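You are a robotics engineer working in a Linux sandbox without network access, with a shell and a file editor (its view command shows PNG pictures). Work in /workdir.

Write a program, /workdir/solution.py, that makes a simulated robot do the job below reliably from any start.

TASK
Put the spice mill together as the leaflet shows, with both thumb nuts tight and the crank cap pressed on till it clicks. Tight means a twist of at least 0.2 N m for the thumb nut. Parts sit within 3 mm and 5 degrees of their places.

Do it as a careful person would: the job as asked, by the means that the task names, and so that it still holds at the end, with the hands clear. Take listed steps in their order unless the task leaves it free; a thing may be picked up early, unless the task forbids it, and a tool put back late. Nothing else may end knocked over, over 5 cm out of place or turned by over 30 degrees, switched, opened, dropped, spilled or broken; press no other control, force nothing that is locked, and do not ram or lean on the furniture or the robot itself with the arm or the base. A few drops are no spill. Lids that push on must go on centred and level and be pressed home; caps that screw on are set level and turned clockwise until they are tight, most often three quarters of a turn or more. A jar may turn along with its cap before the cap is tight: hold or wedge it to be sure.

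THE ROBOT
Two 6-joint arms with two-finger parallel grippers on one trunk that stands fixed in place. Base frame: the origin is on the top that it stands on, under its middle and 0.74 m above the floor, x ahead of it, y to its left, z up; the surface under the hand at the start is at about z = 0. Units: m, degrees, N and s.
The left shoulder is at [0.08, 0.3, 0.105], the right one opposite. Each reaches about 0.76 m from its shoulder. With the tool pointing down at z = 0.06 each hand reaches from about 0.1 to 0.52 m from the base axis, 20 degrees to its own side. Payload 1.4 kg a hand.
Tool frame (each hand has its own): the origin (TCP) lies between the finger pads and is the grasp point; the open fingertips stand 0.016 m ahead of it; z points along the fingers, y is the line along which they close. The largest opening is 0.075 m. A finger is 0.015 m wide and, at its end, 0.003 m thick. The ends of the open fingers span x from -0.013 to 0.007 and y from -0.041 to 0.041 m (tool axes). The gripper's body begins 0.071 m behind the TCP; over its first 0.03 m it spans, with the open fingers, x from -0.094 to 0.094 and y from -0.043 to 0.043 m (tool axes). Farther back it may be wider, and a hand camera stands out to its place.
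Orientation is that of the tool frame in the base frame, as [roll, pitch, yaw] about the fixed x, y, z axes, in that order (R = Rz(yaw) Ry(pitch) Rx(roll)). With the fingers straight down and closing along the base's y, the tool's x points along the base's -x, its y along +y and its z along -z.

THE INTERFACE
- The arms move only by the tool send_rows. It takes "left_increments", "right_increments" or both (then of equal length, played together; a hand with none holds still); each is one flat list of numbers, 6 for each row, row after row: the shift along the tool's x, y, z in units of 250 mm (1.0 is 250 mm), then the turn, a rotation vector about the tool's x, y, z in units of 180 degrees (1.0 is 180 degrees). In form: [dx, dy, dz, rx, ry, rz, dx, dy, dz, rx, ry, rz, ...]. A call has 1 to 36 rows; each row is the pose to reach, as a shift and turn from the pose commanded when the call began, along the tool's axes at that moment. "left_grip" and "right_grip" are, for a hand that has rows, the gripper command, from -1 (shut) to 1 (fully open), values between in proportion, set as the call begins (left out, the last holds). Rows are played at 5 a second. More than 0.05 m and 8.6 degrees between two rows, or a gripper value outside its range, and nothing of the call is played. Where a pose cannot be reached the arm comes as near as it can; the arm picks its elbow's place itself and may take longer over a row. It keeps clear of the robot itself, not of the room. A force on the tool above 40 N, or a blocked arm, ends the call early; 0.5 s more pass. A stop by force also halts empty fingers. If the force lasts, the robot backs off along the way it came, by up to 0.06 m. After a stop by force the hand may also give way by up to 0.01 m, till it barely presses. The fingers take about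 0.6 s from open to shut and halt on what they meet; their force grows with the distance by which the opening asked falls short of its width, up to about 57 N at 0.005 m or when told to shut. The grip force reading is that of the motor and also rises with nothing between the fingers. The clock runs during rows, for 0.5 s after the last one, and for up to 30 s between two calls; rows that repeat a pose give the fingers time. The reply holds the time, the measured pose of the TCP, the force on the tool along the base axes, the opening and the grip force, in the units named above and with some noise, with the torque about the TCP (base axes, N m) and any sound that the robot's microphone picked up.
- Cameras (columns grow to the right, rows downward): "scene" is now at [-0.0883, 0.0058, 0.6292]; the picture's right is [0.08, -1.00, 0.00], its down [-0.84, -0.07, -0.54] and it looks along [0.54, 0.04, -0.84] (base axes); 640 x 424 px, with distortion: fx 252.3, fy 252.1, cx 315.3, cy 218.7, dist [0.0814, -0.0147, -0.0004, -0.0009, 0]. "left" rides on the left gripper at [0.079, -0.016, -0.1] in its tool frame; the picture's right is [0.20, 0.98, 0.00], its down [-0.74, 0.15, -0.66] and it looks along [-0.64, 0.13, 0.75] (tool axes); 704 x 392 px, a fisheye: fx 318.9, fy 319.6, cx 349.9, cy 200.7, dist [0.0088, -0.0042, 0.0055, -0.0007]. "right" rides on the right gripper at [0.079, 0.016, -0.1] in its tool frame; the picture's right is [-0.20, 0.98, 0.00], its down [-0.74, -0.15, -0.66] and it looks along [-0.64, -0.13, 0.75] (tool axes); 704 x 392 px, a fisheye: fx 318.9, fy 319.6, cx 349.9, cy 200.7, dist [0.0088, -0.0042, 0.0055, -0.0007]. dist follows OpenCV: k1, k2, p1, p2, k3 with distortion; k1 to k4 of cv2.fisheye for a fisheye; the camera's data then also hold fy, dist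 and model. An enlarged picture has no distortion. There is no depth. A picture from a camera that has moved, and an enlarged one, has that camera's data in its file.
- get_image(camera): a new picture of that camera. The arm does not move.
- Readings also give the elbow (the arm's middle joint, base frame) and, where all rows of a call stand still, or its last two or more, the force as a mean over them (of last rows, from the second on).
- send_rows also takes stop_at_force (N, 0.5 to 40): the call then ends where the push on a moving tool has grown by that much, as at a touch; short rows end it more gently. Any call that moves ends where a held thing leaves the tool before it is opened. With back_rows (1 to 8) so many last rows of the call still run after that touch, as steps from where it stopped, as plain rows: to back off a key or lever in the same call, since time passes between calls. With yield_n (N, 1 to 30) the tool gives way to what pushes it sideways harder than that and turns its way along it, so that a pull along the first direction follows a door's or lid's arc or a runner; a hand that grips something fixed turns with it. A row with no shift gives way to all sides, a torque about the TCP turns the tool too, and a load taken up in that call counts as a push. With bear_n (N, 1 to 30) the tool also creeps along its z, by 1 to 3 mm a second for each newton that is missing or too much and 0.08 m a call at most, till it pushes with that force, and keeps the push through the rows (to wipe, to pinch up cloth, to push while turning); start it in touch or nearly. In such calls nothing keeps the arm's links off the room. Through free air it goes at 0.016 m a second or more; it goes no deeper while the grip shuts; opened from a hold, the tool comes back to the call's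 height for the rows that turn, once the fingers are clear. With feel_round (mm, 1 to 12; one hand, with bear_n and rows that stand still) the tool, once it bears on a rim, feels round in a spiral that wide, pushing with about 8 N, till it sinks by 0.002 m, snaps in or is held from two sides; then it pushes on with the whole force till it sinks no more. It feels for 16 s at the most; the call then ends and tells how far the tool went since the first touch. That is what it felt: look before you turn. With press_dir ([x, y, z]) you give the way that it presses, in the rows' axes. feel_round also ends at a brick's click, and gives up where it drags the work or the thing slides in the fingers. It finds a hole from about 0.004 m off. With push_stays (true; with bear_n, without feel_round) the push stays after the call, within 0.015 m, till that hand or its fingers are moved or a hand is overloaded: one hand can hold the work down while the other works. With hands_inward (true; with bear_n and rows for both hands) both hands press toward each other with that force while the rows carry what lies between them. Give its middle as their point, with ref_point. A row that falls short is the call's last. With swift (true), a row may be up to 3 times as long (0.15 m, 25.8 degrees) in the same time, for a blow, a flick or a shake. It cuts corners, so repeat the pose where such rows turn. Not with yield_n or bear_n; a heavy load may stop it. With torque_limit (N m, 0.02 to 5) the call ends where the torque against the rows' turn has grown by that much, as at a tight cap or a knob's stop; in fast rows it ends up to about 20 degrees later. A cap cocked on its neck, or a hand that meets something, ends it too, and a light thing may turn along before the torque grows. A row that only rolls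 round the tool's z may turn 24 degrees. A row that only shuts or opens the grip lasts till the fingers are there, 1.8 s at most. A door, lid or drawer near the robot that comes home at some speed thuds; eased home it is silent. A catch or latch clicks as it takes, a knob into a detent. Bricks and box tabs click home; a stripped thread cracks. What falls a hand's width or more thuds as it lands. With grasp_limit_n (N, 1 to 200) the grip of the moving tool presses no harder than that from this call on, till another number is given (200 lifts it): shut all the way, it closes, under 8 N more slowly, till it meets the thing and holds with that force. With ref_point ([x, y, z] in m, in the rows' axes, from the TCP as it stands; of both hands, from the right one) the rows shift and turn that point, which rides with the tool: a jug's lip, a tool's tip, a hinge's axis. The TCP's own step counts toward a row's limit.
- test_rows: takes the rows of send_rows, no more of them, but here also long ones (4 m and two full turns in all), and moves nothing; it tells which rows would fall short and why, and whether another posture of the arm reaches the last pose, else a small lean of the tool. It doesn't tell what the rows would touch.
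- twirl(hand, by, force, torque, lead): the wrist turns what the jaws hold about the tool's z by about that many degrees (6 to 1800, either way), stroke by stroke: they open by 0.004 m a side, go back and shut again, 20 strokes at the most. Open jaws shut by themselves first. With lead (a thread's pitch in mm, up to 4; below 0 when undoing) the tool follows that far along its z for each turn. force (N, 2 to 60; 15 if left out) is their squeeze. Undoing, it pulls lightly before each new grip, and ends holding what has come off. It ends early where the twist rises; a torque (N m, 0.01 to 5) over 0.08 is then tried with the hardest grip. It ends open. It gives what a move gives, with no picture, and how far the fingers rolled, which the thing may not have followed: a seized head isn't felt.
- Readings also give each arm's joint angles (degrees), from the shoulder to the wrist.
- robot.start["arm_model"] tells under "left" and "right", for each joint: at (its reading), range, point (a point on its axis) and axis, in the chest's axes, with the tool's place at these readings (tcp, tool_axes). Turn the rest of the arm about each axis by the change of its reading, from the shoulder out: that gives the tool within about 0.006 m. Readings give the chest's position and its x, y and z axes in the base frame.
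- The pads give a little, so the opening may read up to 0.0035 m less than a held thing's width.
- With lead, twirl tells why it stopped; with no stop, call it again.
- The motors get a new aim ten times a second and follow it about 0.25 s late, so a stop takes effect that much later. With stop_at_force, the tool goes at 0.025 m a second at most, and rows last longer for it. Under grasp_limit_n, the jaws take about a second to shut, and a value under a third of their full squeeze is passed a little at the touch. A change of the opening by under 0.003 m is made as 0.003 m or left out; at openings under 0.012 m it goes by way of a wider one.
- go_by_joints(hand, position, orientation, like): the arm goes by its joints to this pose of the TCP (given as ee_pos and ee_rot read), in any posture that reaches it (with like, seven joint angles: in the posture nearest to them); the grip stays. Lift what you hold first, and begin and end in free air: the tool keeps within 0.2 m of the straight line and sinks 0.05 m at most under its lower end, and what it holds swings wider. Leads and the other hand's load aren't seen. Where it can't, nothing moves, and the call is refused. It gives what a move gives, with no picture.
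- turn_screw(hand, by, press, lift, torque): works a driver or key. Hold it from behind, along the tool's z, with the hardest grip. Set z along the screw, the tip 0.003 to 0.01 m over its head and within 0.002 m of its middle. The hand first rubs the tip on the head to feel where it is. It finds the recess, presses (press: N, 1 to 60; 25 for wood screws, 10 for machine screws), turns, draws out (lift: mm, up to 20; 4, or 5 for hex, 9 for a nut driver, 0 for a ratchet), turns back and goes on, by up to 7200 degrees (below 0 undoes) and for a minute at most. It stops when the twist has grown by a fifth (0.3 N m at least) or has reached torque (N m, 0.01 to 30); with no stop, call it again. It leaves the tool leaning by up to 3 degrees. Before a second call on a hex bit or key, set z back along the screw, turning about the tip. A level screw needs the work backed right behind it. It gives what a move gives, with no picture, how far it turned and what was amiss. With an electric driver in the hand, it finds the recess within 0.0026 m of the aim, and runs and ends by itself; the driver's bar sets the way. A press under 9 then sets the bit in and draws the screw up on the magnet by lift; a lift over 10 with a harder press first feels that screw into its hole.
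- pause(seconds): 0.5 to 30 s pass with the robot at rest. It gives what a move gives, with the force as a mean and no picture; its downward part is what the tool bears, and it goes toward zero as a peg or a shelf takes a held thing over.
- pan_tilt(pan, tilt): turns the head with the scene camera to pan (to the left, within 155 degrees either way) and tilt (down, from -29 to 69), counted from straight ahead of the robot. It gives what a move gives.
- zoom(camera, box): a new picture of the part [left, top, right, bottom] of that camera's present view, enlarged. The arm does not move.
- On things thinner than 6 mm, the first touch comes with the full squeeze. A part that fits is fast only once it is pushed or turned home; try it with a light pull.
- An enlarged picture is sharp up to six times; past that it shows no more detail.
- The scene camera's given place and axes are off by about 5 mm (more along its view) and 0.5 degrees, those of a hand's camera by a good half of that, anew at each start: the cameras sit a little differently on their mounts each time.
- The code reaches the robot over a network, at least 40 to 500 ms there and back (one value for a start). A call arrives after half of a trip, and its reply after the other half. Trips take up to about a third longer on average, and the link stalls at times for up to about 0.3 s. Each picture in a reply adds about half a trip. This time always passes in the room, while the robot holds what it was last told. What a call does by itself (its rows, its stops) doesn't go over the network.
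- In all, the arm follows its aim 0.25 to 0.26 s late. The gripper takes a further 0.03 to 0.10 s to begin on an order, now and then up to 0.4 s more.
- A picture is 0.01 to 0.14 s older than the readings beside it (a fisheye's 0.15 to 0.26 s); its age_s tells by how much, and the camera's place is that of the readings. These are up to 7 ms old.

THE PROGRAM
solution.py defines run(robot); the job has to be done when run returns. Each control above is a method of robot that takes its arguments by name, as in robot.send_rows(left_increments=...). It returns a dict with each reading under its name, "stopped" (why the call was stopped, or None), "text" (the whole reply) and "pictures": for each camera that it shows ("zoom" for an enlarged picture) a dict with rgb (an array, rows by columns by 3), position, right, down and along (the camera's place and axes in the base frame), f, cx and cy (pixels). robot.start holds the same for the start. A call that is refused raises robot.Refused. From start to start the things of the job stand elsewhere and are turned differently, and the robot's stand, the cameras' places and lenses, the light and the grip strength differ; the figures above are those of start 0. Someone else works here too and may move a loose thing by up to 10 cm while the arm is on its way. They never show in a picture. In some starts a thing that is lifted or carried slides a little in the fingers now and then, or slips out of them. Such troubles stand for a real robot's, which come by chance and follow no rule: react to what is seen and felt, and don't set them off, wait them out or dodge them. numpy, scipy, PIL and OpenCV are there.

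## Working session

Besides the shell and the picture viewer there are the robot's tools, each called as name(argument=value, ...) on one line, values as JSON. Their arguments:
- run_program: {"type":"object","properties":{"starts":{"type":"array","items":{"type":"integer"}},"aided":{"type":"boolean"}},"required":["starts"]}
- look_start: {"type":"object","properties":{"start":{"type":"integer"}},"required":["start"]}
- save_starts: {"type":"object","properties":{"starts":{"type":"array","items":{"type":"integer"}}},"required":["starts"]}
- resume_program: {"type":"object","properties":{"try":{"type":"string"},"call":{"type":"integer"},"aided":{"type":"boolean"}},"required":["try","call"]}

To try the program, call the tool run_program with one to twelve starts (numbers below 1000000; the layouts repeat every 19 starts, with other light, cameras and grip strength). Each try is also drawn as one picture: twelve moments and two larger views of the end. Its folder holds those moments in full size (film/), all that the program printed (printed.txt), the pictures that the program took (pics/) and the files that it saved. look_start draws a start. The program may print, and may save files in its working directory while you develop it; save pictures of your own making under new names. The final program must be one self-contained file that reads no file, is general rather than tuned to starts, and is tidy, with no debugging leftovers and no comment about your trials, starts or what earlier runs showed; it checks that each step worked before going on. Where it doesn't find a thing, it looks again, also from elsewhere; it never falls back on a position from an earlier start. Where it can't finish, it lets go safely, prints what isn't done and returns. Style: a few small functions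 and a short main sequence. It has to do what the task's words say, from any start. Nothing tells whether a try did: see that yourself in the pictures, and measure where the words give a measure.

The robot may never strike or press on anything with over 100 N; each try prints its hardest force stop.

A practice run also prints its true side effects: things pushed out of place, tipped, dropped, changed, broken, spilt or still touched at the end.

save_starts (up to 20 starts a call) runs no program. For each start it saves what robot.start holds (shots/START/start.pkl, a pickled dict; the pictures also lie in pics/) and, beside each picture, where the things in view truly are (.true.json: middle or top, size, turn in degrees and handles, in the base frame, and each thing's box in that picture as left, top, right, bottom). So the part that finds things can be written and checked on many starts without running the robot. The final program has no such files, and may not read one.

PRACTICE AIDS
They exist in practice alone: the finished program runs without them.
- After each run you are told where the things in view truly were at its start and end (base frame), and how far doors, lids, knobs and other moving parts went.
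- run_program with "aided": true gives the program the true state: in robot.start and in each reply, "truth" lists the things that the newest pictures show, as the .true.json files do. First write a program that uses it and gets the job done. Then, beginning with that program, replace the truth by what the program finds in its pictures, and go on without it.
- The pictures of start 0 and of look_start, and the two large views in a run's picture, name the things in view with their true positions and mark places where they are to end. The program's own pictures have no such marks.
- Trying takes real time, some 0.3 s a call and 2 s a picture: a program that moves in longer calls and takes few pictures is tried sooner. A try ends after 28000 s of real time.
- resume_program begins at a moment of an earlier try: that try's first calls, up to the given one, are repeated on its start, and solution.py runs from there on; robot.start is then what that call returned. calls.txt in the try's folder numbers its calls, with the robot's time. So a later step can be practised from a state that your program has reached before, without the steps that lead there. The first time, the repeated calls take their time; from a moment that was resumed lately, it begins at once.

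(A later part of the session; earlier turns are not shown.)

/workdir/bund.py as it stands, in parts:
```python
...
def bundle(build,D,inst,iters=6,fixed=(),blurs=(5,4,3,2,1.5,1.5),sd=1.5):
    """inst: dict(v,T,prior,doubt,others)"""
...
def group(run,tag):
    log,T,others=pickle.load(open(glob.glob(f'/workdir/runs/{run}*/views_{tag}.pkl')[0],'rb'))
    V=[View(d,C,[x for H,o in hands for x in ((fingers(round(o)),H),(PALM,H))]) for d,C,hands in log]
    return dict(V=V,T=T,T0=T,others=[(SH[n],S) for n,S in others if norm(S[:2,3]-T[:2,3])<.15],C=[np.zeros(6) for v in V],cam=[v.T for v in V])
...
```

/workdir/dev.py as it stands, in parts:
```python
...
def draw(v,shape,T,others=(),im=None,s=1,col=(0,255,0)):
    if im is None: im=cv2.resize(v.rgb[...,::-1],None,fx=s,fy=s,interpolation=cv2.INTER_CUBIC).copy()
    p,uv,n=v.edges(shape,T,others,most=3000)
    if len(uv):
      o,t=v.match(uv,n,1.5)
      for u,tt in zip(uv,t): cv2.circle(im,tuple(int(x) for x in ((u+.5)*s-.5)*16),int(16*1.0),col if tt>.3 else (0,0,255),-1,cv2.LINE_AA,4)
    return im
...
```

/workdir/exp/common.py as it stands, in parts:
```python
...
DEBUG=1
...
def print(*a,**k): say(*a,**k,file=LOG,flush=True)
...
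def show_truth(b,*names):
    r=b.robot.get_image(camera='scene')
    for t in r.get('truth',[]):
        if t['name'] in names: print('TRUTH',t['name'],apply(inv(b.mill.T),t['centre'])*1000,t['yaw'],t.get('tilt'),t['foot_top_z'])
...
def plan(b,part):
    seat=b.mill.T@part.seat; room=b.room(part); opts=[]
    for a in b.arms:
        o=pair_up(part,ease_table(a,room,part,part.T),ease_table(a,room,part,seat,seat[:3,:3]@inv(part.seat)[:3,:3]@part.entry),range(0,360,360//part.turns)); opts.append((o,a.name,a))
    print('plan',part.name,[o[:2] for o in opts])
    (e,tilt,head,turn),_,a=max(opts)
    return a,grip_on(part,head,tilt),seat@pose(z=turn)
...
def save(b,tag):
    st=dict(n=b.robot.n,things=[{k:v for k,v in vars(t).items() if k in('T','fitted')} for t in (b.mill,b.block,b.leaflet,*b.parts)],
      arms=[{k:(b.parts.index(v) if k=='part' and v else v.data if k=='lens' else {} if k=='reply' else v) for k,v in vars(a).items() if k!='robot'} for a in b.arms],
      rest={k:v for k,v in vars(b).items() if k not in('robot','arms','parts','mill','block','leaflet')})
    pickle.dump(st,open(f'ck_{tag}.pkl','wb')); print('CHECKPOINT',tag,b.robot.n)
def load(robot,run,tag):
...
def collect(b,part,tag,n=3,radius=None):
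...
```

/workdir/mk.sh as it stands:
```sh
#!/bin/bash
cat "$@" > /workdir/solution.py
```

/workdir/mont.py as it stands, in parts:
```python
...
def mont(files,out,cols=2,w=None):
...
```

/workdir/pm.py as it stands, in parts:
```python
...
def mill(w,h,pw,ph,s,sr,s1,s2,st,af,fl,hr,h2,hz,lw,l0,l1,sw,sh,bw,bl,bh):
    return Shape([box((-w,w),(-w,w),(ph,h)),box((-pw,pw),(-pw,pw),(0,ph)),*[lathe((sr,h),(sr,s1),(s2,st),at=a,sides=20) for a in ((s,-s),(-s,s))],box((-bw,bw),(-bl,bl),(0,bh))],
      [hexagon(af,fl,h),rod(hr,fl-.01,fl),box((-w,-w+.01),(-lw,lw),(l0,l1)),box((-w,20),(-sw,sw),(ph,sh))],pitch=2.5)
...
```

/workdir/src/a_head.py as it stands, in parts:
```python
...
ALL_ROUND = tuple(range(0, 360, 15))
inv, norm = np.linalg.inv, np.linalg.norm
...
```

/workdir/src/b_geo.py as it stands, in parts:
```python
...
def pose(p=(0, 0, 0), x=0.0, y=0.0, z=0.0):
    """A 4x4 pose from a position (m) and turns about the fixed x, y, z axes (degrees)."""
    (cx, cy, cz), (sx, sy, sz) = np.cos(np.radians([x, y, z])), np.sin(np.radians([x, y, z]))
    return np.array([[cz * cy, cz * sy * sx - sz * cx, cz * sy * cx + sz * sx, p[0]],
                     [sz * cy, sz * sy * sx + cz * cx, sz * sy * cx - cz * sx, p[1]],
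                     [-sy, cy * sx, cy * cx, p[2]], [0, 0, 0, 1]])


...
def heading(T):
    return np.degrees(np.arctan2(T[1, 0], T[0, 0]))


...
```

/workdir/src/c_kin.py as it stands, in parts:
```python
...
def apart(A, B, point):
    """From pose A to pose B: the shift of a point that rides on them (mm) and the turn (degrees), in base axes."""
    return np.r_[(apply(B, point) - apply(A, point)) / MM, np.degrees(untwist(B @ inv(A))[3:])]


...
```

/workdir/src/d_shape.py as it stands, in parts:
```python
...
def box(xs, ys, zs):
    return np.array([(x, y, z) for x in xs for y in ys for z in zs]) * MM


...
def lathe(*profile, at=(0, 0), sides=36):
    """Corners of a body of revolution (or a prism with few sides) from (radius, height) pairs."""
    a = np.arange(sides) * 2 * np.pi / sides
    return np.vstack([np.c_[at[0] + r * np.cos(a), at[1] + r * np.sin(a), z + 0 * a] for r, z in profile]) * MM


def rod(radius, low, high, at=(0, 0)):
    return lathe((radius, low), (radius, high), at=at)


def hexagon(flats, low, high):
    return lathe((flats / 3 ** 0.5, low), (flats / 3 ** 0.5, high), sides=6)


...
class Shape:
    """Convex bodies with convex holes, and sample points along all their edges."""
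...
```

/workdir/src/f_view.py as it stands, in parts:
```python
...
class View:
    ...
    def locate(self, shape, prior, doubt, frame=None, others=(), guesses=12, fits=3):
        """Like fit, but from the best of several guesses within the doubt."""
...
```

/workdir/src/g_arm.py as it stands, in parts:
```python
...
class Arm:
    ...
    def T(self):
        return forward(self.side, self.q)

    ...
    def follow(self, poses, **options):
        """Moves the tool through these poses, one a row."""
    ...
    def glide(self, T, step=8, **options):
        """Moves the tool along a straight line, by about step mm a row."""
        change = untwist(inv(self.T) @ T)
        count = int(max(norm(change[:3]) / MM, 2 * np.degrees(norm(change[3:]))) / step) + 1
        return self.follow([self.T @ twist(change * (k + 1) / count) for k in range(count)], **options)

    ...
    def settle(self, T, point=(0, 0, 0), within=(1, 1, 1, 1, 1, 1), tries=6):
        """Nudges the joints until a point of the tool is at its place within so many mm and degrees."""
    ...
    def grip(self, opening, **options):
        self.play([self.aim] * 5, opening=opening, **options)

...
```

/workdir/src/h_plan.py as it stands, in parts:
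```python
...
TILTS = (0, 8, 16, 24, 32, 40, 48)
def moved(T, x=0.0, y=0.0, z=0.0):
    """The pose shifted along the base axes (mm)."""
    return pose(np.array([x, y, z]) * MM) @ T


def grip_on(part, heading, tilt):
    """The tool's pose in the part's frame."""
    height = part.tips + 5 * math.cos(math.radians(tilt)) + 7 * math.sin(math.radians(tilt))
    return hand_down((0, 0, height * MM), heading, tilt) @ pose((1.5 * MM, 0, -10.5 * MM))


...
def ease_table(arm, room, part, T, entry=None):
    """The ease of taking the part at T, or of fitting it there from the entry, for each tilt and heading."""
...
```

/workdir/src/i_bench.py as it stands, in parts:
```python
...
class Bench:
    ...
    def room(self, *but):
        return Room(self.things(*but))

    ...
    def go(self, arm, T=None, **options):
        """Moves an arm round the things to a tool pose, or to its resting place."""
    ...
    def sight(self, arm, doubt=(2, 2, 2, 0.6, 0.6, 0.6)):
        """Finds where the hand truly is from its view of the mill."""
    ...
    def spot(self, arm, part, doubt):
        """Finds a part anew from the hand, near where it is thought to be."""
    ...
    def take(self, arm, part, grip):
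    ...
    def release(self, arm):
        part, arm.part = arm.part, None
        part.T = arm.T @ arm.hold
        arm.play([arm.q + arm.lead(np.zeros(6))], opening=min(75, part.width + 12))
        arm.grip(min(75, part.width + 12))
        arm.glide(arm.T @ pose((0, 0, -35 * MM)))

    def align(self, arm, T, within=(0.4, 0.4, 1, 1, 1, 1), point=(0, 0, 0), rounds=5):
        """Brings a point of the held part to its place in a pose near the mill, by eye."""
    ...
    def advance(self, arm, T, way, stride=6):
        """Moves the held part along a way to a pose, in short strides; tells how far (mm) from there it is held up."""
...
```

```bash
cd /workdir && ls start0/pics runs | head -80; cat runs/028_start3/log.txt | tail -40; cat tools.py mont.py dev.py
```

```text
runs:
002_start1
003_start1
004_start1
005_start1
006_start0
006_start3
006_start7
007_start0
007_start1
007_start2
007_start3
007_start4
007_start5
007_start6
007_start7
007_start8
007_start9
008_start10
008_start11
008_start12
008_start13
008_start14
008_start15
008_start16
008_start17
008_start18
009_start3
010_start13
010_start3
010_start4
011_start3
012_start3
013_start3
014_start3
014_start4
015_start3
016_start3
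017_start13
017_start4
018_start3
019_start3
020_start3
020_start5
021_start3
022_start3
023_start3
024_start3
025_start3
026_start3
027_start3
028_start3

start0/pics:
000_left.json
000_left.png
000_right.json
000_right.png
000_scene.json
000_scene.png
13 tq [0.06, -0.06, 0.24] F 10.2 25.499999999999996 lag [-0.6  -1.92  1.11  1.71  1.15  1.96] [  3.12   0.9    1.83   0.58  -0.63 -56.12] None
14 tq [0.05, -0.05, 0.15] F 9.4 25.2 lag [-0.57 -1.59  0.82  1.68  1.33  1.59] [  1.79   0.83   2.52   0.73  -0.43 -56.49] None
15 tq [0.09, -0.01, 0.08] F 13.2 24.9 lag [-0.54 -1.91  1.3   1.37  1.14  1.21] [  2.8    0.75   2.41   0.55  -0.51 -56.92] None
  spot thumb nut 0.64 [-0.03 -2.74  0.98  0.55 -0.42  0.  ] #5
16 nut [-0.03 -2.74  1.48  0.55 -0.42]
16 tq [0.1, -0.01, 0.08] F 12.6 25.2 lag [-0.6  -1.68  1.04  1.57  1.01  1.17] [  2.67   0.65   2.75   0.64  -0.7  -56.92] None
17 tq [0.03, -0.04, 0.11] F 12.6 25.2 lag [-0.46 -1.79  1.27  1.32  1.35  1.2 ] [  2.47   0.7    3.11   0.69  -0.33 -56.99] None
18 tq [0.01, -0.05, 0.07] F 13.7 25.2 lag [-0.55 -1.88  1.36  1.2   1.19  1.21] [  2.26   0.65   2.89   0.5   -0.42 -56.92] None
19 tq [0.07, 0.0, 0.04] F 13.7 25.2 lag [-0.64 -1.91  1.23  1.32  1.12  1.31] [  1.95   0.83   2.08   0.41  -0.47 -56.73] None
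  spot thumb nut 0.71 [-0.34 -2.66  0.69  0.43 -0.07  0.  ] #6
20 nut [-0.34 -2.66  1.19  0.43 -0.07]
20 tq [0.1, -0.01, 0.06] F 14.9 25.2 lag [-0.62 -1.84  1.16  1.45  1.13  1.14] [  2.29   1.05   2.21   0.55  -0.51 -56.92] None
21 tq [0.1, -0.04, 0.1] F 10.8 25.499999999999996 lag [-0.56 -1.86  1.11  1.41  1.34  1.29] [  1.82   0.98   1.98   0.55  -0.28 -56.8 ] None
['time: 1168.2', 'left_ee_pos: [0.3145, 0.279, 0.4381]', 'left_ee_rot: [178.9, 72.7, 174.1]'] ['chest position: [0.0, -0.0001, 0.1051]', 'chest axes: [[1.0, 0.0, 0.0], [0.0, 1.0, 0.0], [0.0, 0.0, 1.0]]', 'head pan, tilt: [-0.1, 58.0]']
TRUTH thumb nut [ 43.34 -50.3   86.  ] -9.0 0 [0.077, 0.095]
CHECKPOINT nut_down 533
open tq [-0.02, -0.11, -0.05] F 0.1 36.5 lag [ 0.63  0.48 -0.99  1.31 -0.85 -0.75] [-2.57 -0.38  3.04  0.28  0.05  0.23] None
shut tq [0.01, 0.01, -0.07] F 52.1 25.2 lag [ 0.6   0.47 -0.98  1.33 -0.84 -0.68] [-2.54 -0.13  3.04  0.3   0.03  0.33] None
0 tq [0.02, 0.1, 0.14] F 52.0 25.2 lag [-0.04 -0.34 -0.2   0.07  0.24  1.92] [-1.94  0.06  3.26  0.34 -0.16  0.25] None
1 tq [0.01, 0.08, 0.25] F 51.7 25.2 lag [-0.03 -0.5  -0.   -0.28  0.5   2.79] [-1.95  0.04  3.34  0.34 -0.04  0.06] None
TRUTH thumb nut [ 43.34 -50.3   86.  ] -9.0 0 [0.077, 0.095]
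2 tq [0.15, 0.15, 0.34] F 51.4 25.2 lag [-0.1  -0.38 -0.19 -0.09  0.41  3.21] [-1.79  0.01  3.34  0.3  -0.11 -0.65] None
3 tq [0.17, 0.12, 0.38] F 52.5 25.2 lag [-0.2  -0.46 -0.1  -0.21  0.45  3.61] [-2.01  0.29  3.23  0.2  -0.11 -1.86] None
TRUTH thumb nut [ 43.34 -50.3   86.  ] -11.0 0 [0.077, 0.095]
4 tq [0.14, 0.13, 0.46] F 52.0 25.2 lag [-0.19 -0.35 -0.21 -0.09  0.53  3.71] [-2.28  0.61  3.33  0.2  -0.15 -3.98] None
5 tq [0.2, 0.21, 0.5] F 52.2 25.2 lag [-0.19 -0.45 -0.09 -0.19  0.5   4.25] [-2.28  0.49  3.32  0.07 -0.2  -6.56] None
TRUTH thumb nut [ 43.34 -50.3   86.  ] -16.0 0 [0.077, 0.095]
6 tq [0.13, 0.21, 0.58] F 52.5 25.2 lag [-0.19 -0.4  -0.17 -0.06  0.59  4.6 ] [-2.18  0.44  3.32  0.03 -0.29 -9.79] None
7 tq [0.1, 0.23, 0.55] F 52.0 25.499999999999996 lag [-0.31 -0.58  0.04 -0.04  0.37  4.08] [ -1.8    1.19   3.03  -0.12  -0.48 -14.44] None
TRUTH thumb nut [ 43.34 -50.3   86.  ] -19.0 0 [0.077, 0.095]
8 tq [0.12, 0.17, 0.33] F 52.3 25.499999999999996 lag [-0.2  -0.46 -0.06  0.23  0.42  3.39] [ -0.91   2.23   3.09   0.02  -0.77 -20.88] None
9 tq [0.17, 0.17, 0.14] F 52.3 24.9 lag [-0.16 -0.53  0.06  0.25  0.19  1.84] [  0.25   3.69   3.18   0.23  -1.07 -29.92] None
TRUTH thumb nut [ 43.34 -50.3   86.  ] -20.0 0 [0.077, 0.095]
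10 tq [0.15, 0.14, 0.41] F 51.6 24.400000000000002 lag [-0.08 -0.77  0.42  0.1   0.11  3.62] [  2.67   3.52   3.25   0.18  -1.5  -38.29] None
11 tq [0.33, 0.08, 0.73] F 51.5 24.6 lag [-0.23 -0.8   0.4   0.08  0.29  5.36] [  3.72   3.24   3.08  -0.02  -1.85 -45.77] None
TRUTH thumb nut [ 43.34 -50.3   86.  ] -24.0 0 [0.077, 0.095]
12 tq [0.41, 0.07, 0.52] F 51.5 25.499999999999996 lag [-0.13 -0.78  0.37 -0.19  0.38  4.36] [  3.31   2.6    2.96  -0.28  -1.87 -55.32] None
13 tq [0.31, 0.02, 0.24] F 51.5 25.2 lag [-0.   -0.88  0.54 -0.33  0.19  2.79] [  3.48   1.98   2.87  -0.53  -1.94 -67.58] None
TRUTH thumb nut [ 43.34 -50.3   86.  ] -25.0 0 [0.077, 0.095]
TRUTH thumb nut [ 43.34 -50.3   86.  ] -25.0 0 [0.077, 0.095]
import sys,json,pickle,glob,os
sys.path.insert(0,'/workdir/src')
import numpy as np,cv2
from mont import mont
def loadpic(f):
    p=json.load(open(f[:-4]+'.json')); p={k:(np.array(v) if isinstance(v,list) else v) for k,v in p.items()}
    p['rgb']=cv2.imread(f)[...,::-1].copy(); return p
def back(p,u,z):
    d=np.array(p['along'])+(u[0]-p['cx'])/p['f']*np.array(p['right'])+(u[1]-p['cy'])/p['f']*np.array(p['down'])
    return p['position']+d*(z-p['position'][2])/d[2]
def slog(i):
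    return pickle.load(open(glob.glob(f'/workdir/runs/00[78]_start{i}/log.pkl')[0],'rb'))
import sys,cv2,numpy as np
def mont(files,out,cols=2,w=None):
    ims=[cv2.imread(f) if isinstance(f,str) else f for f in files]
    if w: ims=[cv2.resize(i,(w,int(i.shape[0]*w/i.shape[1])),interpolation=cv2.INTER_AREA) for i in ims]
    H=max(i.shape[0] for i in ims);W=max(i.shape[1] for i in ims)
    rows=(len(ims)+cols-1)//cols
    M=np.zeros((H*rows,W*cols,3),np.uint8)
    for k,i in enumerate(ims):
        M[k//cols*H:k//cols*H+i.shape[0],k%cols*W:k%cols*W+i.shape[1]]=i
        if isinstance(files[k],str): cv2.putText(M,files[k].split('/')[-1][:-4],(k%cols*W+3,k//cols*H+14),0,0.45,(0,255,255),1)
    cv2.imwrite(out,M)
if __name__=='__main__':
    mont(sys.argv[4:],sys.argv[1],int(sys.argv[2]),int(sys.argv[3]) or None)
import sys; sys.path.insert(0,'/workdir')
from tools import *
import time
DEBUG=False
for f in sorted(glob.glob('/workdir/src/[a-g]_*.py')): exec(open(f).read())
np.set_printoptions(precision=2,suppress=True,linewidth=180)
def draw(v,shape,T,others=(),im=None,s=1,col=(0,255,0)):
    if im is None: im=cv2.resize(v.rgb[...,::-1],None,fx=s,fy=s,interpolation=cv2.INTER_CUBIC).copy()
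    p,uv,n=v.edges(shape,T,others,most=3000)
    if len(uv):
      o,t=v.match(uv,n,1.5)
      for u,tt in zip(uv,t): cv2.circle(im,tuple(int(x) for x in ((u+.5)*s-.5)*16),int(16*1.0),col if tt>.3 else (0,0,255),-1,cv2.LINE_AA,4)
    return im
NAME={'mill drawer':'drawer','ring burr':'ring','burr spindle':'spindle','brass hopper':'hopper','mill crank':'crank','thumb nut':'nut','crank cap':'cap'}
def truepose(t):
    n=NAME[t['name']]; c=t['centre']; T=pose((c[0],c[1],t['foot_top_z'][0]),z=t['yaw'])
    if n=='drawer': return T@pose(z=90)@pose((-0.031,0,0))
    if n=='ring': return T@pose(z=90)
    if n=='crank': return T@pose((-0.0355,0,0))
    return T
```

View /workdir/start0/pics/000_scene.png

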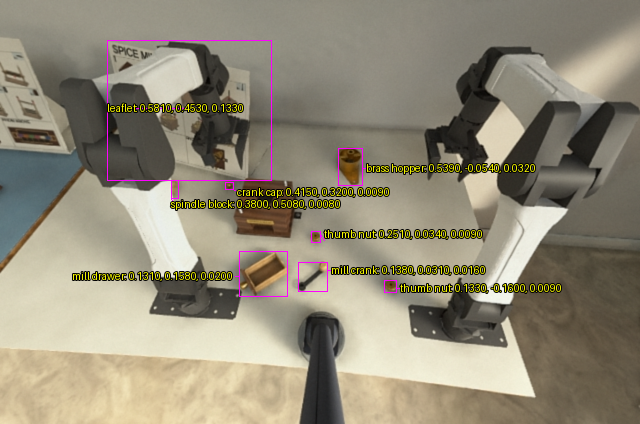

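```bash
cd /workdir && cat > src/j_steps.py <<'EOF'
# ---------------------------------------------------------------- the steps of the leaflet

DOWN = np.array([0, 0, -1.0])


def widest_swing(bench, nut):
    """The arm, tilt, middle heading and half stroke with which a nut on its stud is best turned."""
    options, seat = [], bench.mill.T @ nut.seat
    for arm in bench.arms:
        table = ease_table(arm, bench.room(nut), nut, seat, (0, 0, 10))
        for half in range(1, 6):
            least = np.min([np.roll(table, k, axis=1) for k in range(-half, half + 1)], axis=0)
            i, j = np.unravel_index(least.argmax(), least.shape)
            options.append((min(least[i, j], 5) + 1.5 * half, arm, TILTS[i], ALL_ROUND[j], 15 * half))
    if DEBUG: print([(round(o[0], 1), o[1].name, *o[2:]) for o in options])
    return max(options, key=lambda option: option[0])[1:]


def screw_down(bench, nut):
    """Runs a nut down its stud stroke by stroke until the twist rises."""
    arm, tilt, middle, half = widest_swing(bench, nut)
    seat = bench.mill.T @ nut.seat
    nut.T = moved(seat, z=6)
    grips = [grip_on(nut, middle + turn, tilt) for turn in np.linspace(half, -half, half // 3 + 1)]
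    bench.go(arm, moved(nut.T, z=25) @ grips[0], opening=40)
    bench.sight(arm)
    arm.glide(nut.T @ grips[0], step=4)
    for stroke in range(3000 // (2 * half)):
        if stroke % 3 == 0:
            bench.spot(arm, nut, (1.5, 1.5, 1.5, 0.1, 0.1, 0.1))
            if DEBUG: print('nut', stroke, apart(seat, nut.T, (0, 0, 0)))
        arm.settle(nut.T @ grips[0], (0, 0, 0.01), (1.5, 1.5, 1.5, 2, 2, 5), tries=2)
        arm.grip(0, grasp_limit_n=30)
        free = arm.follow([moved(nut.T, z=-1) @ grip for grip in grips[1:]], torque_limit=0.25)
        if DEBUG: print('  stroke', stroke, arm.reply[arm.name + '_wrist_torque'], arm.reply[arm.name + '_grasp_force'], arm.opening, apart(nut.T @ grips[-1], arm.T, (0, 0, 0)))
        if not free:
            break
        arm.grip(38)
        arm.follow([nut.T @ grip for grip in grips[-2::-1]])
    return arm
EOF
cat > exp/e12.py <<'EOF'
def run(robot):
    b=load(robot,'028','nut_down'); a=b.arms[1]
    a.grip(38,grasp_limit_n=200); a.glide(a.T@pose((0,0,-.035))); b.go(a); b.parts[4].T=b.mill.T@b.parts[4].seat
    part=b.parts[5]; a,grip,seat=plan(b,part); b.take(a,part,grip)
    b.go(a,moved(seat,z=35)@inv(a.hold)); b.align(a,moved(seat,z=20),(.4,.4,1,.7,.7,20))
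    seat=seat@pose(z=heading(inv(seat)@a.T@a.hold))
    print(b.advance(a,moved(seat,z=8),DOWN,4)); b.release(a); b.go(a); show_truth(b,'thumb nut'); save(b,'nut2_on')
    a=screw_down(b,part); show_truth(b,'thumb nut'); print(b.robot.last['text']); save(b,'nut2_down')
    a.grip(38,grasp_limit_n=200); a.glide(a.T@pose((0,0,-.035))); b.go(a); part.T=b.mill.T@part.seat
    part=b.parts[6]; collect(b,part,'crank0',3); collect(b,b.parts[7],'cap0',3); save(b,'nuts')
EOF
./mk.sh src/[a-j]_*.py exp/common.py exp/e12.py
```

```text
(no output)
```

resume_program(try="028_start3", call=533, aided=true)

```text
start 3: the program ran to its end; ended at 1648 s after 165 calls; force stops 0; side effects: none; picture: runs/029_start3/film.png
truly, at the start (base frame, m): mill drawer middle [0.306, 0.155, 0.02], turned -95.0 degrees; ring burr middle [0.147, 0.193, 0.013], turned -107.0 degrees; burr spindle middle [0.334, 0.295, 0.063], turned -103.0 degrees; brass hopper middle [0.427, -0.169, 0.032], turned 39.0 degrees; mill crank middle [0.198, -0.121, 0.016], turned -44.0 degrees; thumb nut middle [0.211, 0.078, 0.009], turned 63.0 degrees; thumb nut middle [0.42, -0.364, 0.009], turned -179.0 degrees; crank cap middle [0.255, 0.261, 0.009], turned 131.0 degrees; spindle block middle [0.334, 0.295, 0.008], turned -103.0 degrees; leaflet middle [0.578, 0.182, 0.133], turned -97.0 degrees
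truly, at the end (base frame, m): mill drawer middle [0.29, -0.019, 0.029], turned -90.0 degrees; ring burr middle [0.325, -0.02, 0.073], turned -150.0 degrees; burr spindle middle [0.324, -0.02, 0.107], turned -152.0 degrees; brass hopper middle [0.324, -0.02, 0.106], turned 135.0 degrees; mill crank middle [0.198, -0.121, 0.016], turned -44.0 degrees; thumb nut middle [0.376, -0.071, 0.086], turned -9.0 degrees; thumb nut middle [0.274, 0.031, 0.086], turned -173.0 degrees; crank cap middle [0.255, 0.261, 0.009], turned 131.0 degrees; spindle block middle [0.332, 0.295, 0.008], turned -103.0 degrees
```

```bash
cd /workdir; cat runs/029_start3/log.txt; ls runs/029_start3
```

```text
plan thumb nut [((np.float64(-1174.5980235443003), 48, 90, 225), 'left'), ((np.float64(11.516599947610347), 8, 165, 225), 'right')]
  spot thumb nut 0.74 [ 0.16  3.94 -1.49 -0.73  0.51  0.29] #1
  spot thumb nut 0.72 [-0.22  0.04  0.33 -0.25  0.26  0.06] #2
  hold thumb nut 25.5 0.74 [ 0.98  0.06 -0.84  0.35  0.16 -0.02] #3
  hold thumb nut 25.5 0.74 [ 0.23  0.01 -0.31 -0.08  0.24  0.  ] #4
  sight 0.82 [-2.33  3.17 -2.2  -0.55 -0.63 -0.33] #5
  align [  0.22  -1.63 -11.22   0.95   0.48   0.06]
  hold thumb nut 25.5 0.74 [ 0.14  0.02 -0.19  0.    0.11  0.03] #6
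  sight 0.81 [-1.56  2.5  -2.51 -0.49 -0.48 -0.32] #7
  align [-1.25  1.34  1.08 -0.45 -0.96  0.8 ]
  hold thumb nut 25.5 0.74 [ 0.07  0.01 -0.09  0.04  0.08  0.09] #8
  sight 0.80 [-0.99  2.04 -2.71 -0.45 -0.49 -0.34] #9
  align [-0.26  1.31  0.99 -0.06 -0.53 -0.44]
  hold thumb nut 25.5 0.74 [ 0.03  0.01 -0.05 -0.08  0.04  0.06] #10
  sight 0.81 [-1.53  2.19 -2.58 -0.45 -0.42 -0.38] #11
  align [ 0.09  0.39  0.84 -0.2  -0.62  1.15]
   advance 7.2 [-0.2   0.51  5.73 -0.32 -0.11  0.22] [2.4 3.1 0.7]
   advance 1.7 [-0.82  0.6   1.18 -0.02  0.02  0.17] [4.1 6.5 1.6]
1.1776260551244615
TRUTH thumb nut [ 43.34 -50.3   86.  ] -9.0 0 [0.077, 0.095]
TRUTH thumb nut [-57.94  52.42  92.  ] -136.0 0 [0.083, 0.101]
CHECKPOINT nut2_on 574
[(6.5, 'left', 16, 315, 15), (8.0, 'left', 16, 315, 30), (9.5, 'left', 24, 315, 45), (11.0, 'left', 24, 315, 60), (12.5, 'left', 24, 315, 75), (6.5, 'right', 24, 15, 15), (np.float64(6.6), 'right', 16, 15, 30), (np.float64(6.0), 'right', 8, 60, 45), (np.float64(7.5), 'right', 8, 75, 60), (np.float64(6.9), 'right', 8, 90, 75)]
  sight 0.80 [-0.44 -1.59  0.59  0.23 -0.14  0.37] #12
  spot thumb nut 0.79 [ 0.25 -1.26  2.11  0.02  0.03 -0.  ] #13
nut 0 [ 0.25 -1.26  8.11  0.02  0.03 -0.  ]
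  stroke 0 [0.21, 0.16, 0.12] 30.6 25.8 [-0.47  1.82  0.19  0.29  0.25  0.66]
  stroke 1 [0.17, 0.09, 0.08] 29.5 25.2 [-0.4   1.9   0.27  0.64 -0.15  0.35]
  stroke 2 [0.18, 0.21, 0.11] 30.3 24.9 [-0.57  1.53 -0.11  0.2   0.3   0.46]
  spot thumb nut 0.79 [-0.01  0.7  -1.11  0.04  0.07 -0.01] #14
nut 3 [ 0.23 -0.56  7.    0.06  0.09 -0.01]
  stroke 3 [0.13, 0.21, 0.07] 28.1 24.9 [-0.78  1.44 -0.31  0.26  0.17  0.17]
  stroke 4 [0.15, 0.21, 0.08] 28.5 24.9 [-0.17  2.53 -1.35  0.65  0.06  0.14]
  stroke 5 [0.19, 0.15, 0.1] 28.8 24.9 [-0.48  1.03 -1.1   0.21  0.09  0.11]
  spot thumb nut 0.80 [-0.63 -0.31 -1.12 -0.01  0.03  0.  ] #15
nut 6 [-0.4  -0.87  5.88  0.05  0.12 -0.01]
  stroke 6 [0.17, 0.18, 0.1] 27.6 24.9 [ 0.45  2.43 -1.1   0.48 -0.09  0.02]
  stroke 7 [0.14, 0.18, 0.1] 27.9 24.9 [ 0.56  2.24 -0.7   0.35  0.09  0.07]
  stroke 8 [0.17, 0.24, 0.11] 28.5 24.9 [ 0.24  2.23 -1.57  0.43 -0.15  0.55]
  spot thumb nut 0.79 [ 0.21 -0.09 -1.32 -0.   -0.   -0.  ] #16
nut 9 [-0.19 -0.96  4.56  0.05  0.12 -0.01]
  stroke 9 [0.15, 0.2, 0.11] 28.3 24.9 [-0.46  1.82  0.36  0.09  0.03  0.15]
  stroke 10 [0.16, 0.17, 0.08] 28.1 24.9 [-0.17  2.11 -0.38  0.53  0.01  0.38]
  stroke 11 [0.16, 0.13, 0.07] 29.0 24.9 [-0.37  1.71 -0.29  0.44  0.04 -0.22]
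  spot thumb nut 0.71 [-0.02  0.15 -1.01  0.01  0.03  0.  ] #17
nut 12 [-0.21 -0.81  3.54  0.06  0.15 -0.01]
  stroke 12 [0.17, 0.24, 0.09] 28.0 24.9 [-0.23  1.99  0.17  0.04  0.14  0.4 ]
  stroke 13 [0.11, 0.19, 0.1] 28.0 24.9 [-0.15  2.07  0.12  0.56  0.06  0.44]
  stroke 14 [0.16, 0.09, 0.17] 28.3 24.9 [-0.57  1.07 -0.76  0.39  0.17  0.53]
  spot thumb nut 0.69 [ 0.33 -0.09 -1.1   0.03  0.04 -0.  ] #18
nut 15 [ 0.13 -0.9   2.45  0.09  0.19 -0.01]
   STOP 653 stopped in row 8 (left hand): the torque grew by the amount asked; the commanded pose is now the measured one
  stroke 15 [-0.05, -0.08, -0.1] 29.4 24.9 [ -9.89  -5.77  -0.     0.24   0.53 124.14]
TRUTH thumb nut [ 43.34 -50.3   86.  ] -9.0 0 [0.077, 0.095]
TRUTH thumb nut [-57.94  52.42  86.  ] -173.0 0 [0.077, 0.095]
taken
CHECKPOINT nut2_down 654
  sight 0.74 [-0.41 -1.69 -2.3   0.37 -0.19  0.26] #19
  sight 0.78 [-1.86 -0.67  0.36  0.26 -0.53  0.5 ] #21
  sight 0.84 [-1.47 -2.89 -1.72  0.33 -0.62  0.37] #23
  sight 0.75 [-0.92  0.84  0.94 -0.32 -0.28 -0.3 ] #25
route margin -2.820158004760742
  sight 0.68 [-0.8  -0.14 -0.58 -0.36 -0.72 -0.16] #27
  sight 0.65 [-1.19  2.17 -0.6  -0.02 -0.59 -0.39] #29
  sight 0.75 [-2.44 -1.8   2.34  0.64 -0.67  0.59] #31
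route margin -0.47917813062667847
  sight 0.85 [-3.64 -3.57  1.67 -1.75 -0.41  0.62] #33
  sight 0.81 [ 0.46 -0.52 -0.3   0.27 -0.17  0.29] #35
  sight 0.67 [-4.46  0.5  -6.52 -0.75 -0.5   0.33] #37
  sight 0.82 [-3.51  2.99 -2.68 -0.53 -0.34 -0.33] #39
  sight 0.72 [-2.86  0.77 -4.79 -0.93 -0.76 -0.08] #41
CHECKPOINT nuts 698
calls.txt
ck_nut2_down.pkl
ck_nut2_on.pkl
ck_nuts.pkl
d001_spot.jpg
d002_spot.jpg
d003_hold.jpg
d004_hold.jpg
d005_sight.jpg
d006_hold.jpg
d007_sight.jpg
d008_hold.jpg
d009_sight.jpg
d010_hold.jpg
d011_sight.jpg
d012_sight.jpg
d013_spot.jpg
d014_spot.jpg
d015_spot.jpg
d016_spot.jpg
d017_spot.jpg
d018_spot.jpg
d019_sight.jpg
d020_crank0.jpg
d021_sight.jpg
d022_crank0.jpg
d023_sight.jpg
d024_crank0.jpg
d025_sight.jpg
d026_crank0.jpg
d027_sight.jpg
d028_crank0.jpg
d029_sight.jpg
d030_crank0.jpg
d031_sight.jpg
d032_cap0.jpg
d033_sight.jpg
d034_cap0.jpg
d035_sight.jpg
d036_cap0.jpg
d037_sight.jpg
d038_cap0.jpg
d039_sight.jpg
d040_cap0.jpg
d041_sight.jpg
d042_cap0.jpg
film
film.png
lag.txt
log.txt
pics
printed.txt
solution.py
views_cap0.pkl
views_crank0.pkl
```

```bash
cd /workdir && cat bund.py; rm -f tmp/a.png; python3 mont.py tmp/a.png 4 400 runs/029_start3/d0*_crank0.jpg runs/029_start3/d0*_cap0.jpg
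```

```text
from dev import *
from scipy.spatial import cKDTree
import pickle
def bundle(build,D,inst,iters=6,fixed=(),blurs=(5,4,3,2,1.5,1.5),sd=1.5):
    """inst: dict(v,T,prior,doubt,others)"""
    keys=[k for k in D if k not in fixed]
    for it in range(iters):
        sh=build(**D); alt=[build(**{**D,k:D[k]+0.02}) for k in keys]
        trees=[cKDTree(np.c_[s.edges[:,:3],0.003*abs(s.edges[:,3:6])]) for s in alt]
        H=np.eye(len(keys))/sd**2; g=np.zeros(len(keys)); Q=[]
        for I in inst:
            v=I['v']; I['T'],q=v.fit(sh,I['T'],I['prior'],I['doubt'],I['prior'],I.get('others',()),slack=.7 if it else 1.5); T=I['T']; Q.append(q); I['q']=q
            p,uv,nr=v.edges(sh,T,I.get('others',()),most=5000)
            if len(p)<20 or q<0.25: continue
            al=sh.edges[cKDTree(sh.edges[:,:3]).query(p)[1],3:6]
            b=blurs[min(it,len(blurs)-1)]; o,t=v.match(uv,nr,b)
            Jp=np.array([((v.pixels(apply(T@twist(d*1e-5),p))-uv)*nr).sum(1) for d in np.eye(6)]).T/1e-5
            Jd=[]
            for a,tr in zip(alt,trees):
                d,i=tr.query(np.c_[p,0.003*abs(al)]); dp=a.edges[i,:3]-p; dp-=al*(dp*al).sum(1,keepdims=True); dp[norm(dp,axis=1)>6e-5]=0
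                Jd.append(((v.pixels(apply(T,p+dp))-uv)*nr).sum(1)/0.02)
            Jd=np.array(Jd).T; w=t/(1+(o/b)**2)*min(1,100/len(p))
            A=Jp.T@(Jp*w[:,None])+np.diag(1/(np.array(I['doubt'])*UNITS+1e-7)**2); Bm=Jp.T@(Jd*w[:,None])
            H+=Jd.T@(Jd*w[:,None])-Bm.T@np.linalg.solve(A,Bm); g+=Jd.T@(w*o)-Bm.T@np.linalg.solve(A,Jp.T@(w*o))
        st=np.clip(np.linalg.solve(H,g)*1.3,-1.5,1.5)
        for k,s in zip(keys,st): D[k]=round(float(D[k]+s),3)
        print('q',np.round(np.mean(Q),3),{k:round(x,2) for k,x in D.items()},'last',abs(st).max().round(2))
    return build(**D)
def views(run):
    log,T=pickle.load(open(glob.glob(f'/workdir/runs/{run}*/views.pkl')[0],'rb'))
    return [View(d,C,[(fingers(75),H),(PALM,H)]) for d,C,H in log],T
def sheet(sh,inst,cols=3,w=520):
    fs=[]
    for k,I in enumerate(inst):
        f=f'/workdir/tmp/s{k}.png'; cv2.imwrite(f,draw(I['v'],sh,I['T'],I.get('others',()))); fs.append(f)
    os.system(f'rm -f /workdir/tmp/a.png; python3 /workdir/mont.py /workdir/tmp/a.png {cols} {w} '+' '.join(fs))
SH={'mill':MILL,'block':BLOCK,'drawer':DRAWER,'ring burr':RING,'spindle':SPINDLE,'hopper':HOPPER,'thumb nut':NUT,'crank':CRANK,'crank cap':CAP}
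def group(run,tag):
    log,T,others=pickle.load(open(glob.glob(f'/workdir/runs/{run}*/views_{tag}.pkl')[0],'rb'))
    V=[View(d,C,[x for H,o in hands for x in ((fingers(round(o)),H),(PALM,H))]) for d,C,hands in log]
    return dict(V=V,T=T,T0=T,others=[(SH[n],S) for n,S in others if norm(S[:2,3]-T[:2,3])<.15],C=[np.zeros(6) for v in V],cam=[v.T for v in V])
def multi(build,D,G,iters=8,fixed=(),blurs=(8,6,4,3,2,1.5),sd=1.0,doubt=(5,5,5,2,2,3),camsd=(.4,.4,.4,.1,.1,.1)):
    """common pose per group, small per view freedom"""
    keys=[k for k in D if k not in fixed]; nk=len(keys)
    for it in range(iters):
        sh=build(**D); alt=[build(**{**D,k:D[k]+0.02}) for k in keys]
        trees=[cKDTree(np.c_[s.edges[:,:3],0.003*abs(s.edges[:,3:6])]) for s in alt]
        N=nk+sum(6+6*len(g['V']) for g in G); H=np.zeros((N,N)); gr=np.zeros(N); H[:nk,:nk]=np.eye(nk)/(sd if it>1 else .01)**2; at=nk; Q=[]
        for g in G:
            sl=np.arange(at,at+6); at+=6; w0=1/(np.array(doubt)*UNITS+1e-7)**2; H[sl,sl]+=w0; gr[sl]-=w0*untwist(inv(g['T0'])@g['T'])
            for v,c in zip(g['V'],g['C']):
                sc=np.arange(at,at+6); at+=6; w0=1/(np.array(camsd)*UNITS)**2; H[sc,sc]+=w0; gr[sc]-=w0*c
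                T=g['T']@twist(c); p,uv,nr=v.edges(sh,T,g['others'],most=5000)
                if len(p)<20: continue
                al=sh.edges[cKDTree(sh.edges[:,:3]).query(p)[1],3:6]
                b=blurs[min(it,len(blurs)-1)]; o,t=v.match(uv,nr,b); Q.append(t.mean())
                Jp=np.array([((v.pixels(apply(T@twist(d*1e-5),p))-uv)*nr).sum(1) for d in np.eye(6)]).T/1e-5
                J=np.zeros((len(p),N)); J[:,sl]=Jp; J[:,sc]=Jp
                for k,(a,tr) in enumerate(zip(alt,trees)):
                    d,i=tr.query(np.c_[p,0.003*abs(al)]); dp=a.edges[i,:3]-p; dp-=al*(dp*al).sum(1,keepdims=True); dp[norm(dp,axis=1)>6e-5]=0
                    J[:,k]=((v.pixels(apply(T,p+dp))-uv)*nr).sum(1)/0.02
                w=t/(1+(o/b)**2)*min(1,100/len(p))/(0.5*b)**2; H+=J.T@(J*w[:,None]); gr+=J.T@(w*o)
        x=np.linalg.solve(H,gr)
        for k,s in zip(keys,x): D[k]=round(float(D[k]+np.clip(s,-1,1)),3)
        at=nk
        for g in G:
            g['T']=g['T']@twist(x[at:at+6]); at+=6
            for c in g['C']: c+=x[at:at+6]; at+=6
    print('q',np.round(Q,2),{k:round(x,2) for k,x in D.items()})
    sh=build(**D)
    for g in G:
        print(' group shift',apart(g['T0'],g['T'],(0,0,0)),'z',round(g['T'][2,3]*1000,1))
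        for v,c in zip(g['V'],g['C']):
            T,q=v.fit(sh,g['T'],g['T'],(9,9,9,1,1,1),g['T'],g['others'],slack=.3); ray=unit(apply(g['T'],sh.middle)-v.eye)
            print('    single view depth bias %.2f  q %.2f'%(apart(g['T'],T,sh.middle)[:3]@ray,q),c/UNITS)
    return sh
def sheetg(sh,G,cols=4,w=400):
    sheet(sh,[dict(v=v,T=g['T']@twist(c),others=g['others']) for g in G for v,c in zip(g['V'],g['C'])],cols,w)
```

View /workdir/tmp/a.png

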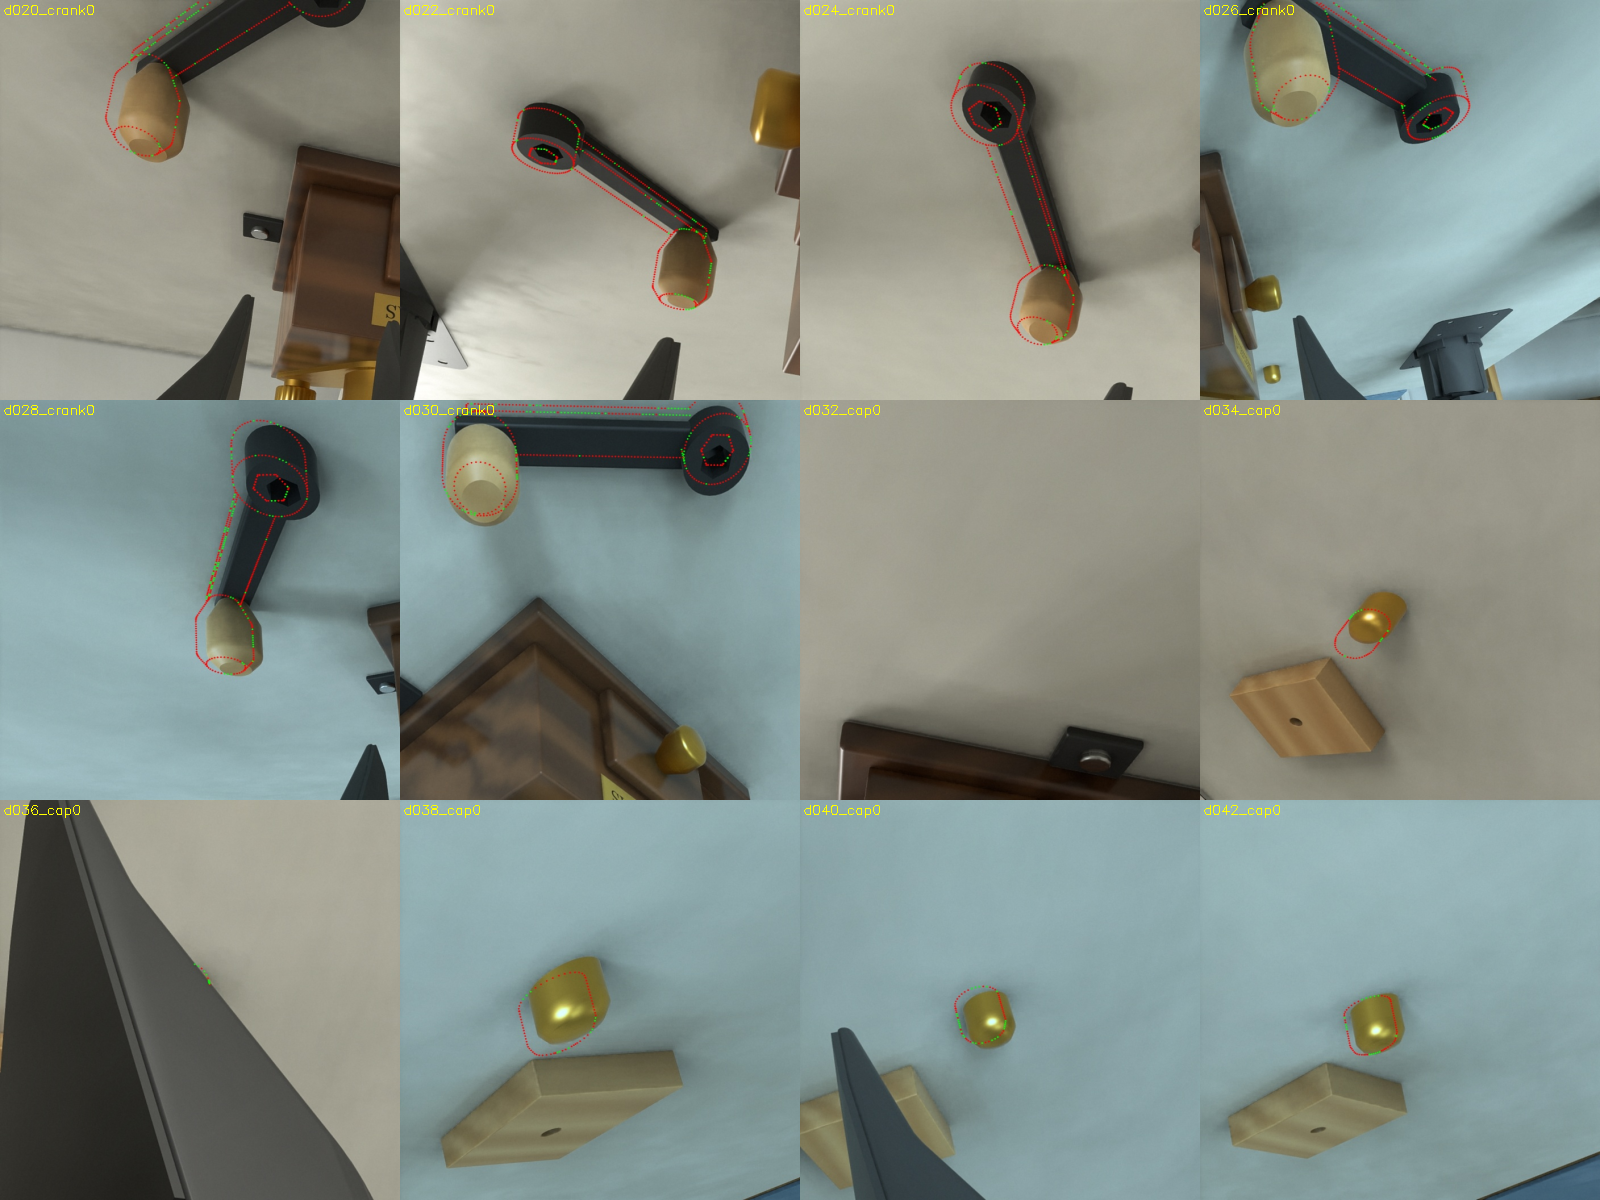

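```bash
cd /workdir && cat > tmp/f1.py <<'EOF'
import sys; sys.path.insert(0,'/workdir')
from bund import *
def crank(r=9.93,h=10.8,L=73.5,w=5.9,z0=.6,z1=4.1,r0=5.8,k1=13.4,R=10.4,k2=27.2,rt=5.5,kt=31.6,at=70,hx=8.4,R2=10.4):
    return Shape([rod(r, 0, h), box((0, L), (-w, w), (z0, z1)), lathe((r0, z1), (R, k1), (R2, k2), (rt, kt), at=(at, 0))], [hexagon(hx, h-.01, h)], pitch=1)
D=dict(r=9.93,h=10.8,L=73.5,w=5.9,z0=.6,z1=4.1,r0=5.8,k1=13.4,R=10.4,k2=27.2,rt=5.5,kt=31.6,at=70,hx=8.4,R2=10.4)
g=group('029','crank0'); inst=[]
for v in g['V']:
    T,q=v.locate(crank(**D),g['T'],(5,5,3,1,1,2)); print(q,apart(g['T'],T,(0,0,0))); inst.append(dict(v=v,T=T,prior=g['T'],doubt=(5,5,3,.7,.7,2)))
sh=bundle(crank,D,inst,fixed=('at','z0'),iters=6)
for I in inst: print(I['q'],apart(g['T'],I['T'],(0,0,0)))
def cap(r=8.6,z1=13,r2=7.6,z2=15.5,r3=4.5,z3=17.1,z4=18): return Shape([lathe((r,0),(r,z1),(r2,z2),(r3,z3),(.5,z4))],pitch=.7)
D=dict(r=8.6,z1=13,r2=7.6,z2=15.5,r3=4.5,z3=17.1,z4=18)
g=group('029','cap0'); inst2=[]
for v in g['V']:
    T,q=v.locate(cap(**D),g['T'],(6,6,3,.5,.5,.1)); print(q,apart(g['T'],T,(0,0,0)))
    if q>.5: inst2.append(dict(v=v,T=T,prior=g['T'],doubt=(8,8,5,.5,.5,.1)))
sh2=bundle(cap,D,inst2,fixed=('r',),iters=6)
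for I in inst2: print(I['q'],apart(g['T'],I['T'],(0,0,0)))
from mont import mont
mont([draw(I['v'],sh,I['T']) for I in inst]+[draw(I['v'],sh2,I['T']) for I in inst2],'tmp/a.png',4,400)
EOF
rm -f tmp/a.png; python3 tmp/f1.py
```

```text
0.8589511878819417 [ 1.92  3.12  0.52 -0.26  0.56 -0.03]
0.6869601433172288 [ 2.15  4.24  0.51 -0.1  -0.11 -0.13]
0.8199272323759775 [ 2.25  3.25  0.43  0.27 -0.46 -0.07]
0.7798877491723023 [ 2.23  2.58 -0.9  -0.19 -0.42 -0.21]
0.7874440442955809 [ 1.55  2.96  0.56 -0.3   0.25  0.04]
0.8612963235861222 [ 2.24  3.14 -0.66  0.15 -0.35 -0.27]
q 0.799 {'r': 9.96, 'h': 10.96, 'L': 73.15, 'w': 5.83, 'z0': 0.6, 'z1': 4.5, 'r0': 5.88, 'k1': 13.74, 'R': 10.46, 'k2': 27.68, 'rt': 6.32, 'kt': 32.74, 'at': 70, 'hx': 8.33, 'R2': 10.3} last 1.14
q 0.834 {'r': 9.96, 'h': 10.99, 'L': 72.94, 'w': 5.82, 'z0': 0.6, 'z1': 4.51, 'r0': 5.82, 'k1': 13.84, 'R': 10.45, 'k2': 27.61, 'rt': 6.01, 'kt': 32.69, 'at': 70, 'hx': 8.28, 'R2': 10.37} last 0.31
q 0.841 {'r': 9.96, 'h': 10.97, 'L': 72.83, 'w': 5.83, 'z0': 0.6, 'z1': 4.46, 'r0': 5.82, 'k1': 13.78, 'R': 10.45, 'k2': 27.59, 'rt': 6.04, 'kt': 32.68, 'at': 70, 'hx': 8.25, 'R2': 10.35} last 0.11
q 0.843 {'r': 9.96, 'h': 10.95, 'L': 72.78, 'w': 5.85, 'z0': 0.6, 'z1': 4.38, 'r0': 5.8, 'k1': 13.73, 'R': 10.46, 'k2': 27.56, 'rt': 6.04, 'kt': 32.66, 'at': 70, 'hx': 8.24, 'R2': 10.35} last 0.08
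q 0.847 {'r': 9.97, 'h': 10.94, 'L': 72.82, 'w': 5.86, 'z0': 0.6, 'z1': 4.34, 'r0': 5.79, 'k1': 13.71, 'R': 10.46, 'k2': 27.57, 'rt': 6.04, 'kt': 32.67, 'at': 70, 'hx': 8.25, 'R2': 10.35} last 0.04
q 0.847 {'r': 9.97, 'h': 10.94, 'L': 72.83, 'w': 5.86, 'z0': 0.6, 'z1': 4.34, 'r0': 5.79, 'k1': 13.7, 'R': 10.46, 'k2': 27.57, 'rt': 6.04, 'kt': 32.67, 'at': 70, 'hx': 8.27, 'R2': 10.35} last 0.02
0.9197346503770577 [ 2.04  3.12  0.2  -0.05  0.4   0.01]
0.7529035310904766 [ 1.92  2.94 -0.33 -0.14 -0.05  0.13]
0.8472634935286415 [ 2.41  2.55 -0.58  0.12 -0.47  0.02]
0.8659855158572525 [ 2.09  2.97 -1.29 -0.12 -0.19 -0.13]
0.8205625651942966 [ 2.13  2.71 -0.19 -0.21  0.15 -0.01]
0.8762555448791071 [ 2.28  3.26 -0.99  0.3  -0.34 -0.24]
0.0 [-7.48  1.78 -0.54  0.   -0.    0.  ]
0.9627805506066813 [-9.15 -3.44 -1.96 -0.25 -0.14  0.  ]
0.7230186853405276 [-1.    2.11  0.21  0.   -0.09  0.  ]
0.8823038899259407 [-6.14 -0.17  0.52 -0.22  0.3  -0.  ]
0.968161063411869 [-2.69  0.94  3.49 -0.11  0.19  0.  ]
0.9540911624532 [-3.27  0.07  1.17 -0.13  0.2  -0.  ]
q 0.753 {'r': 8.6, 'z1': 12.58, 'r2': 7.04, 'z2': 15.61, 'r3': 4.12, 'z3': 17.13, 'z4': 18.0} last 0.56
q 0.775 {'r': 8.6, 'z1': 12.64, 'r2': 7.19, 'z2': 15.59, 'r3': 3.98, 'z3': 17.22, 'z4': 18.0} last 0.15
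q 0.777 {'r': 8.6, 'z1': 12.63, 'r2': 7.13, 'z2': 15.61, 'r3': 3.89, 'z3': 17.25, 'z4': 18.0} last 0.08
q 0.777 {'r': 8.6, 'z1': 12.63, 'r2': 7.15, 'z2': 15.6, 'r3': 3.83, 'z3': 17.28, 'z4': 18.0} last 0.06
q 0.777 {'r': 8.6, 'z1': 12.62, 'r2': 7.14, 'z2': 15.61, 'r3': 3.8, 'z3': 17.3, 'z4': 18.0} last 0.04
q 0.777 {'r': 8.6, 'z1': 12.62, 'r2': 7.14, 'z2': 15.61, 'r3': 3.77, 'z3': 17.31, 'z4': 18.0} last 0.02
0.9600660259321566 [-11.29  -4.42   0.54  -0.21  -0.01   0.  ]
0.0 [-1.2   3.89  0.72  0.01 -0.    0.  ]
0.9659102390118233 [-6.74 -0.61  1.03 -0.06  0.23 -0.  ]
0.973846374602961 [-3.46 -1.52  5.57 -0.14  0.21  0.  ]
0.9862762395464728 [-4.4  -1.24  2.08 -0.04  0.12 -0.  ]
```

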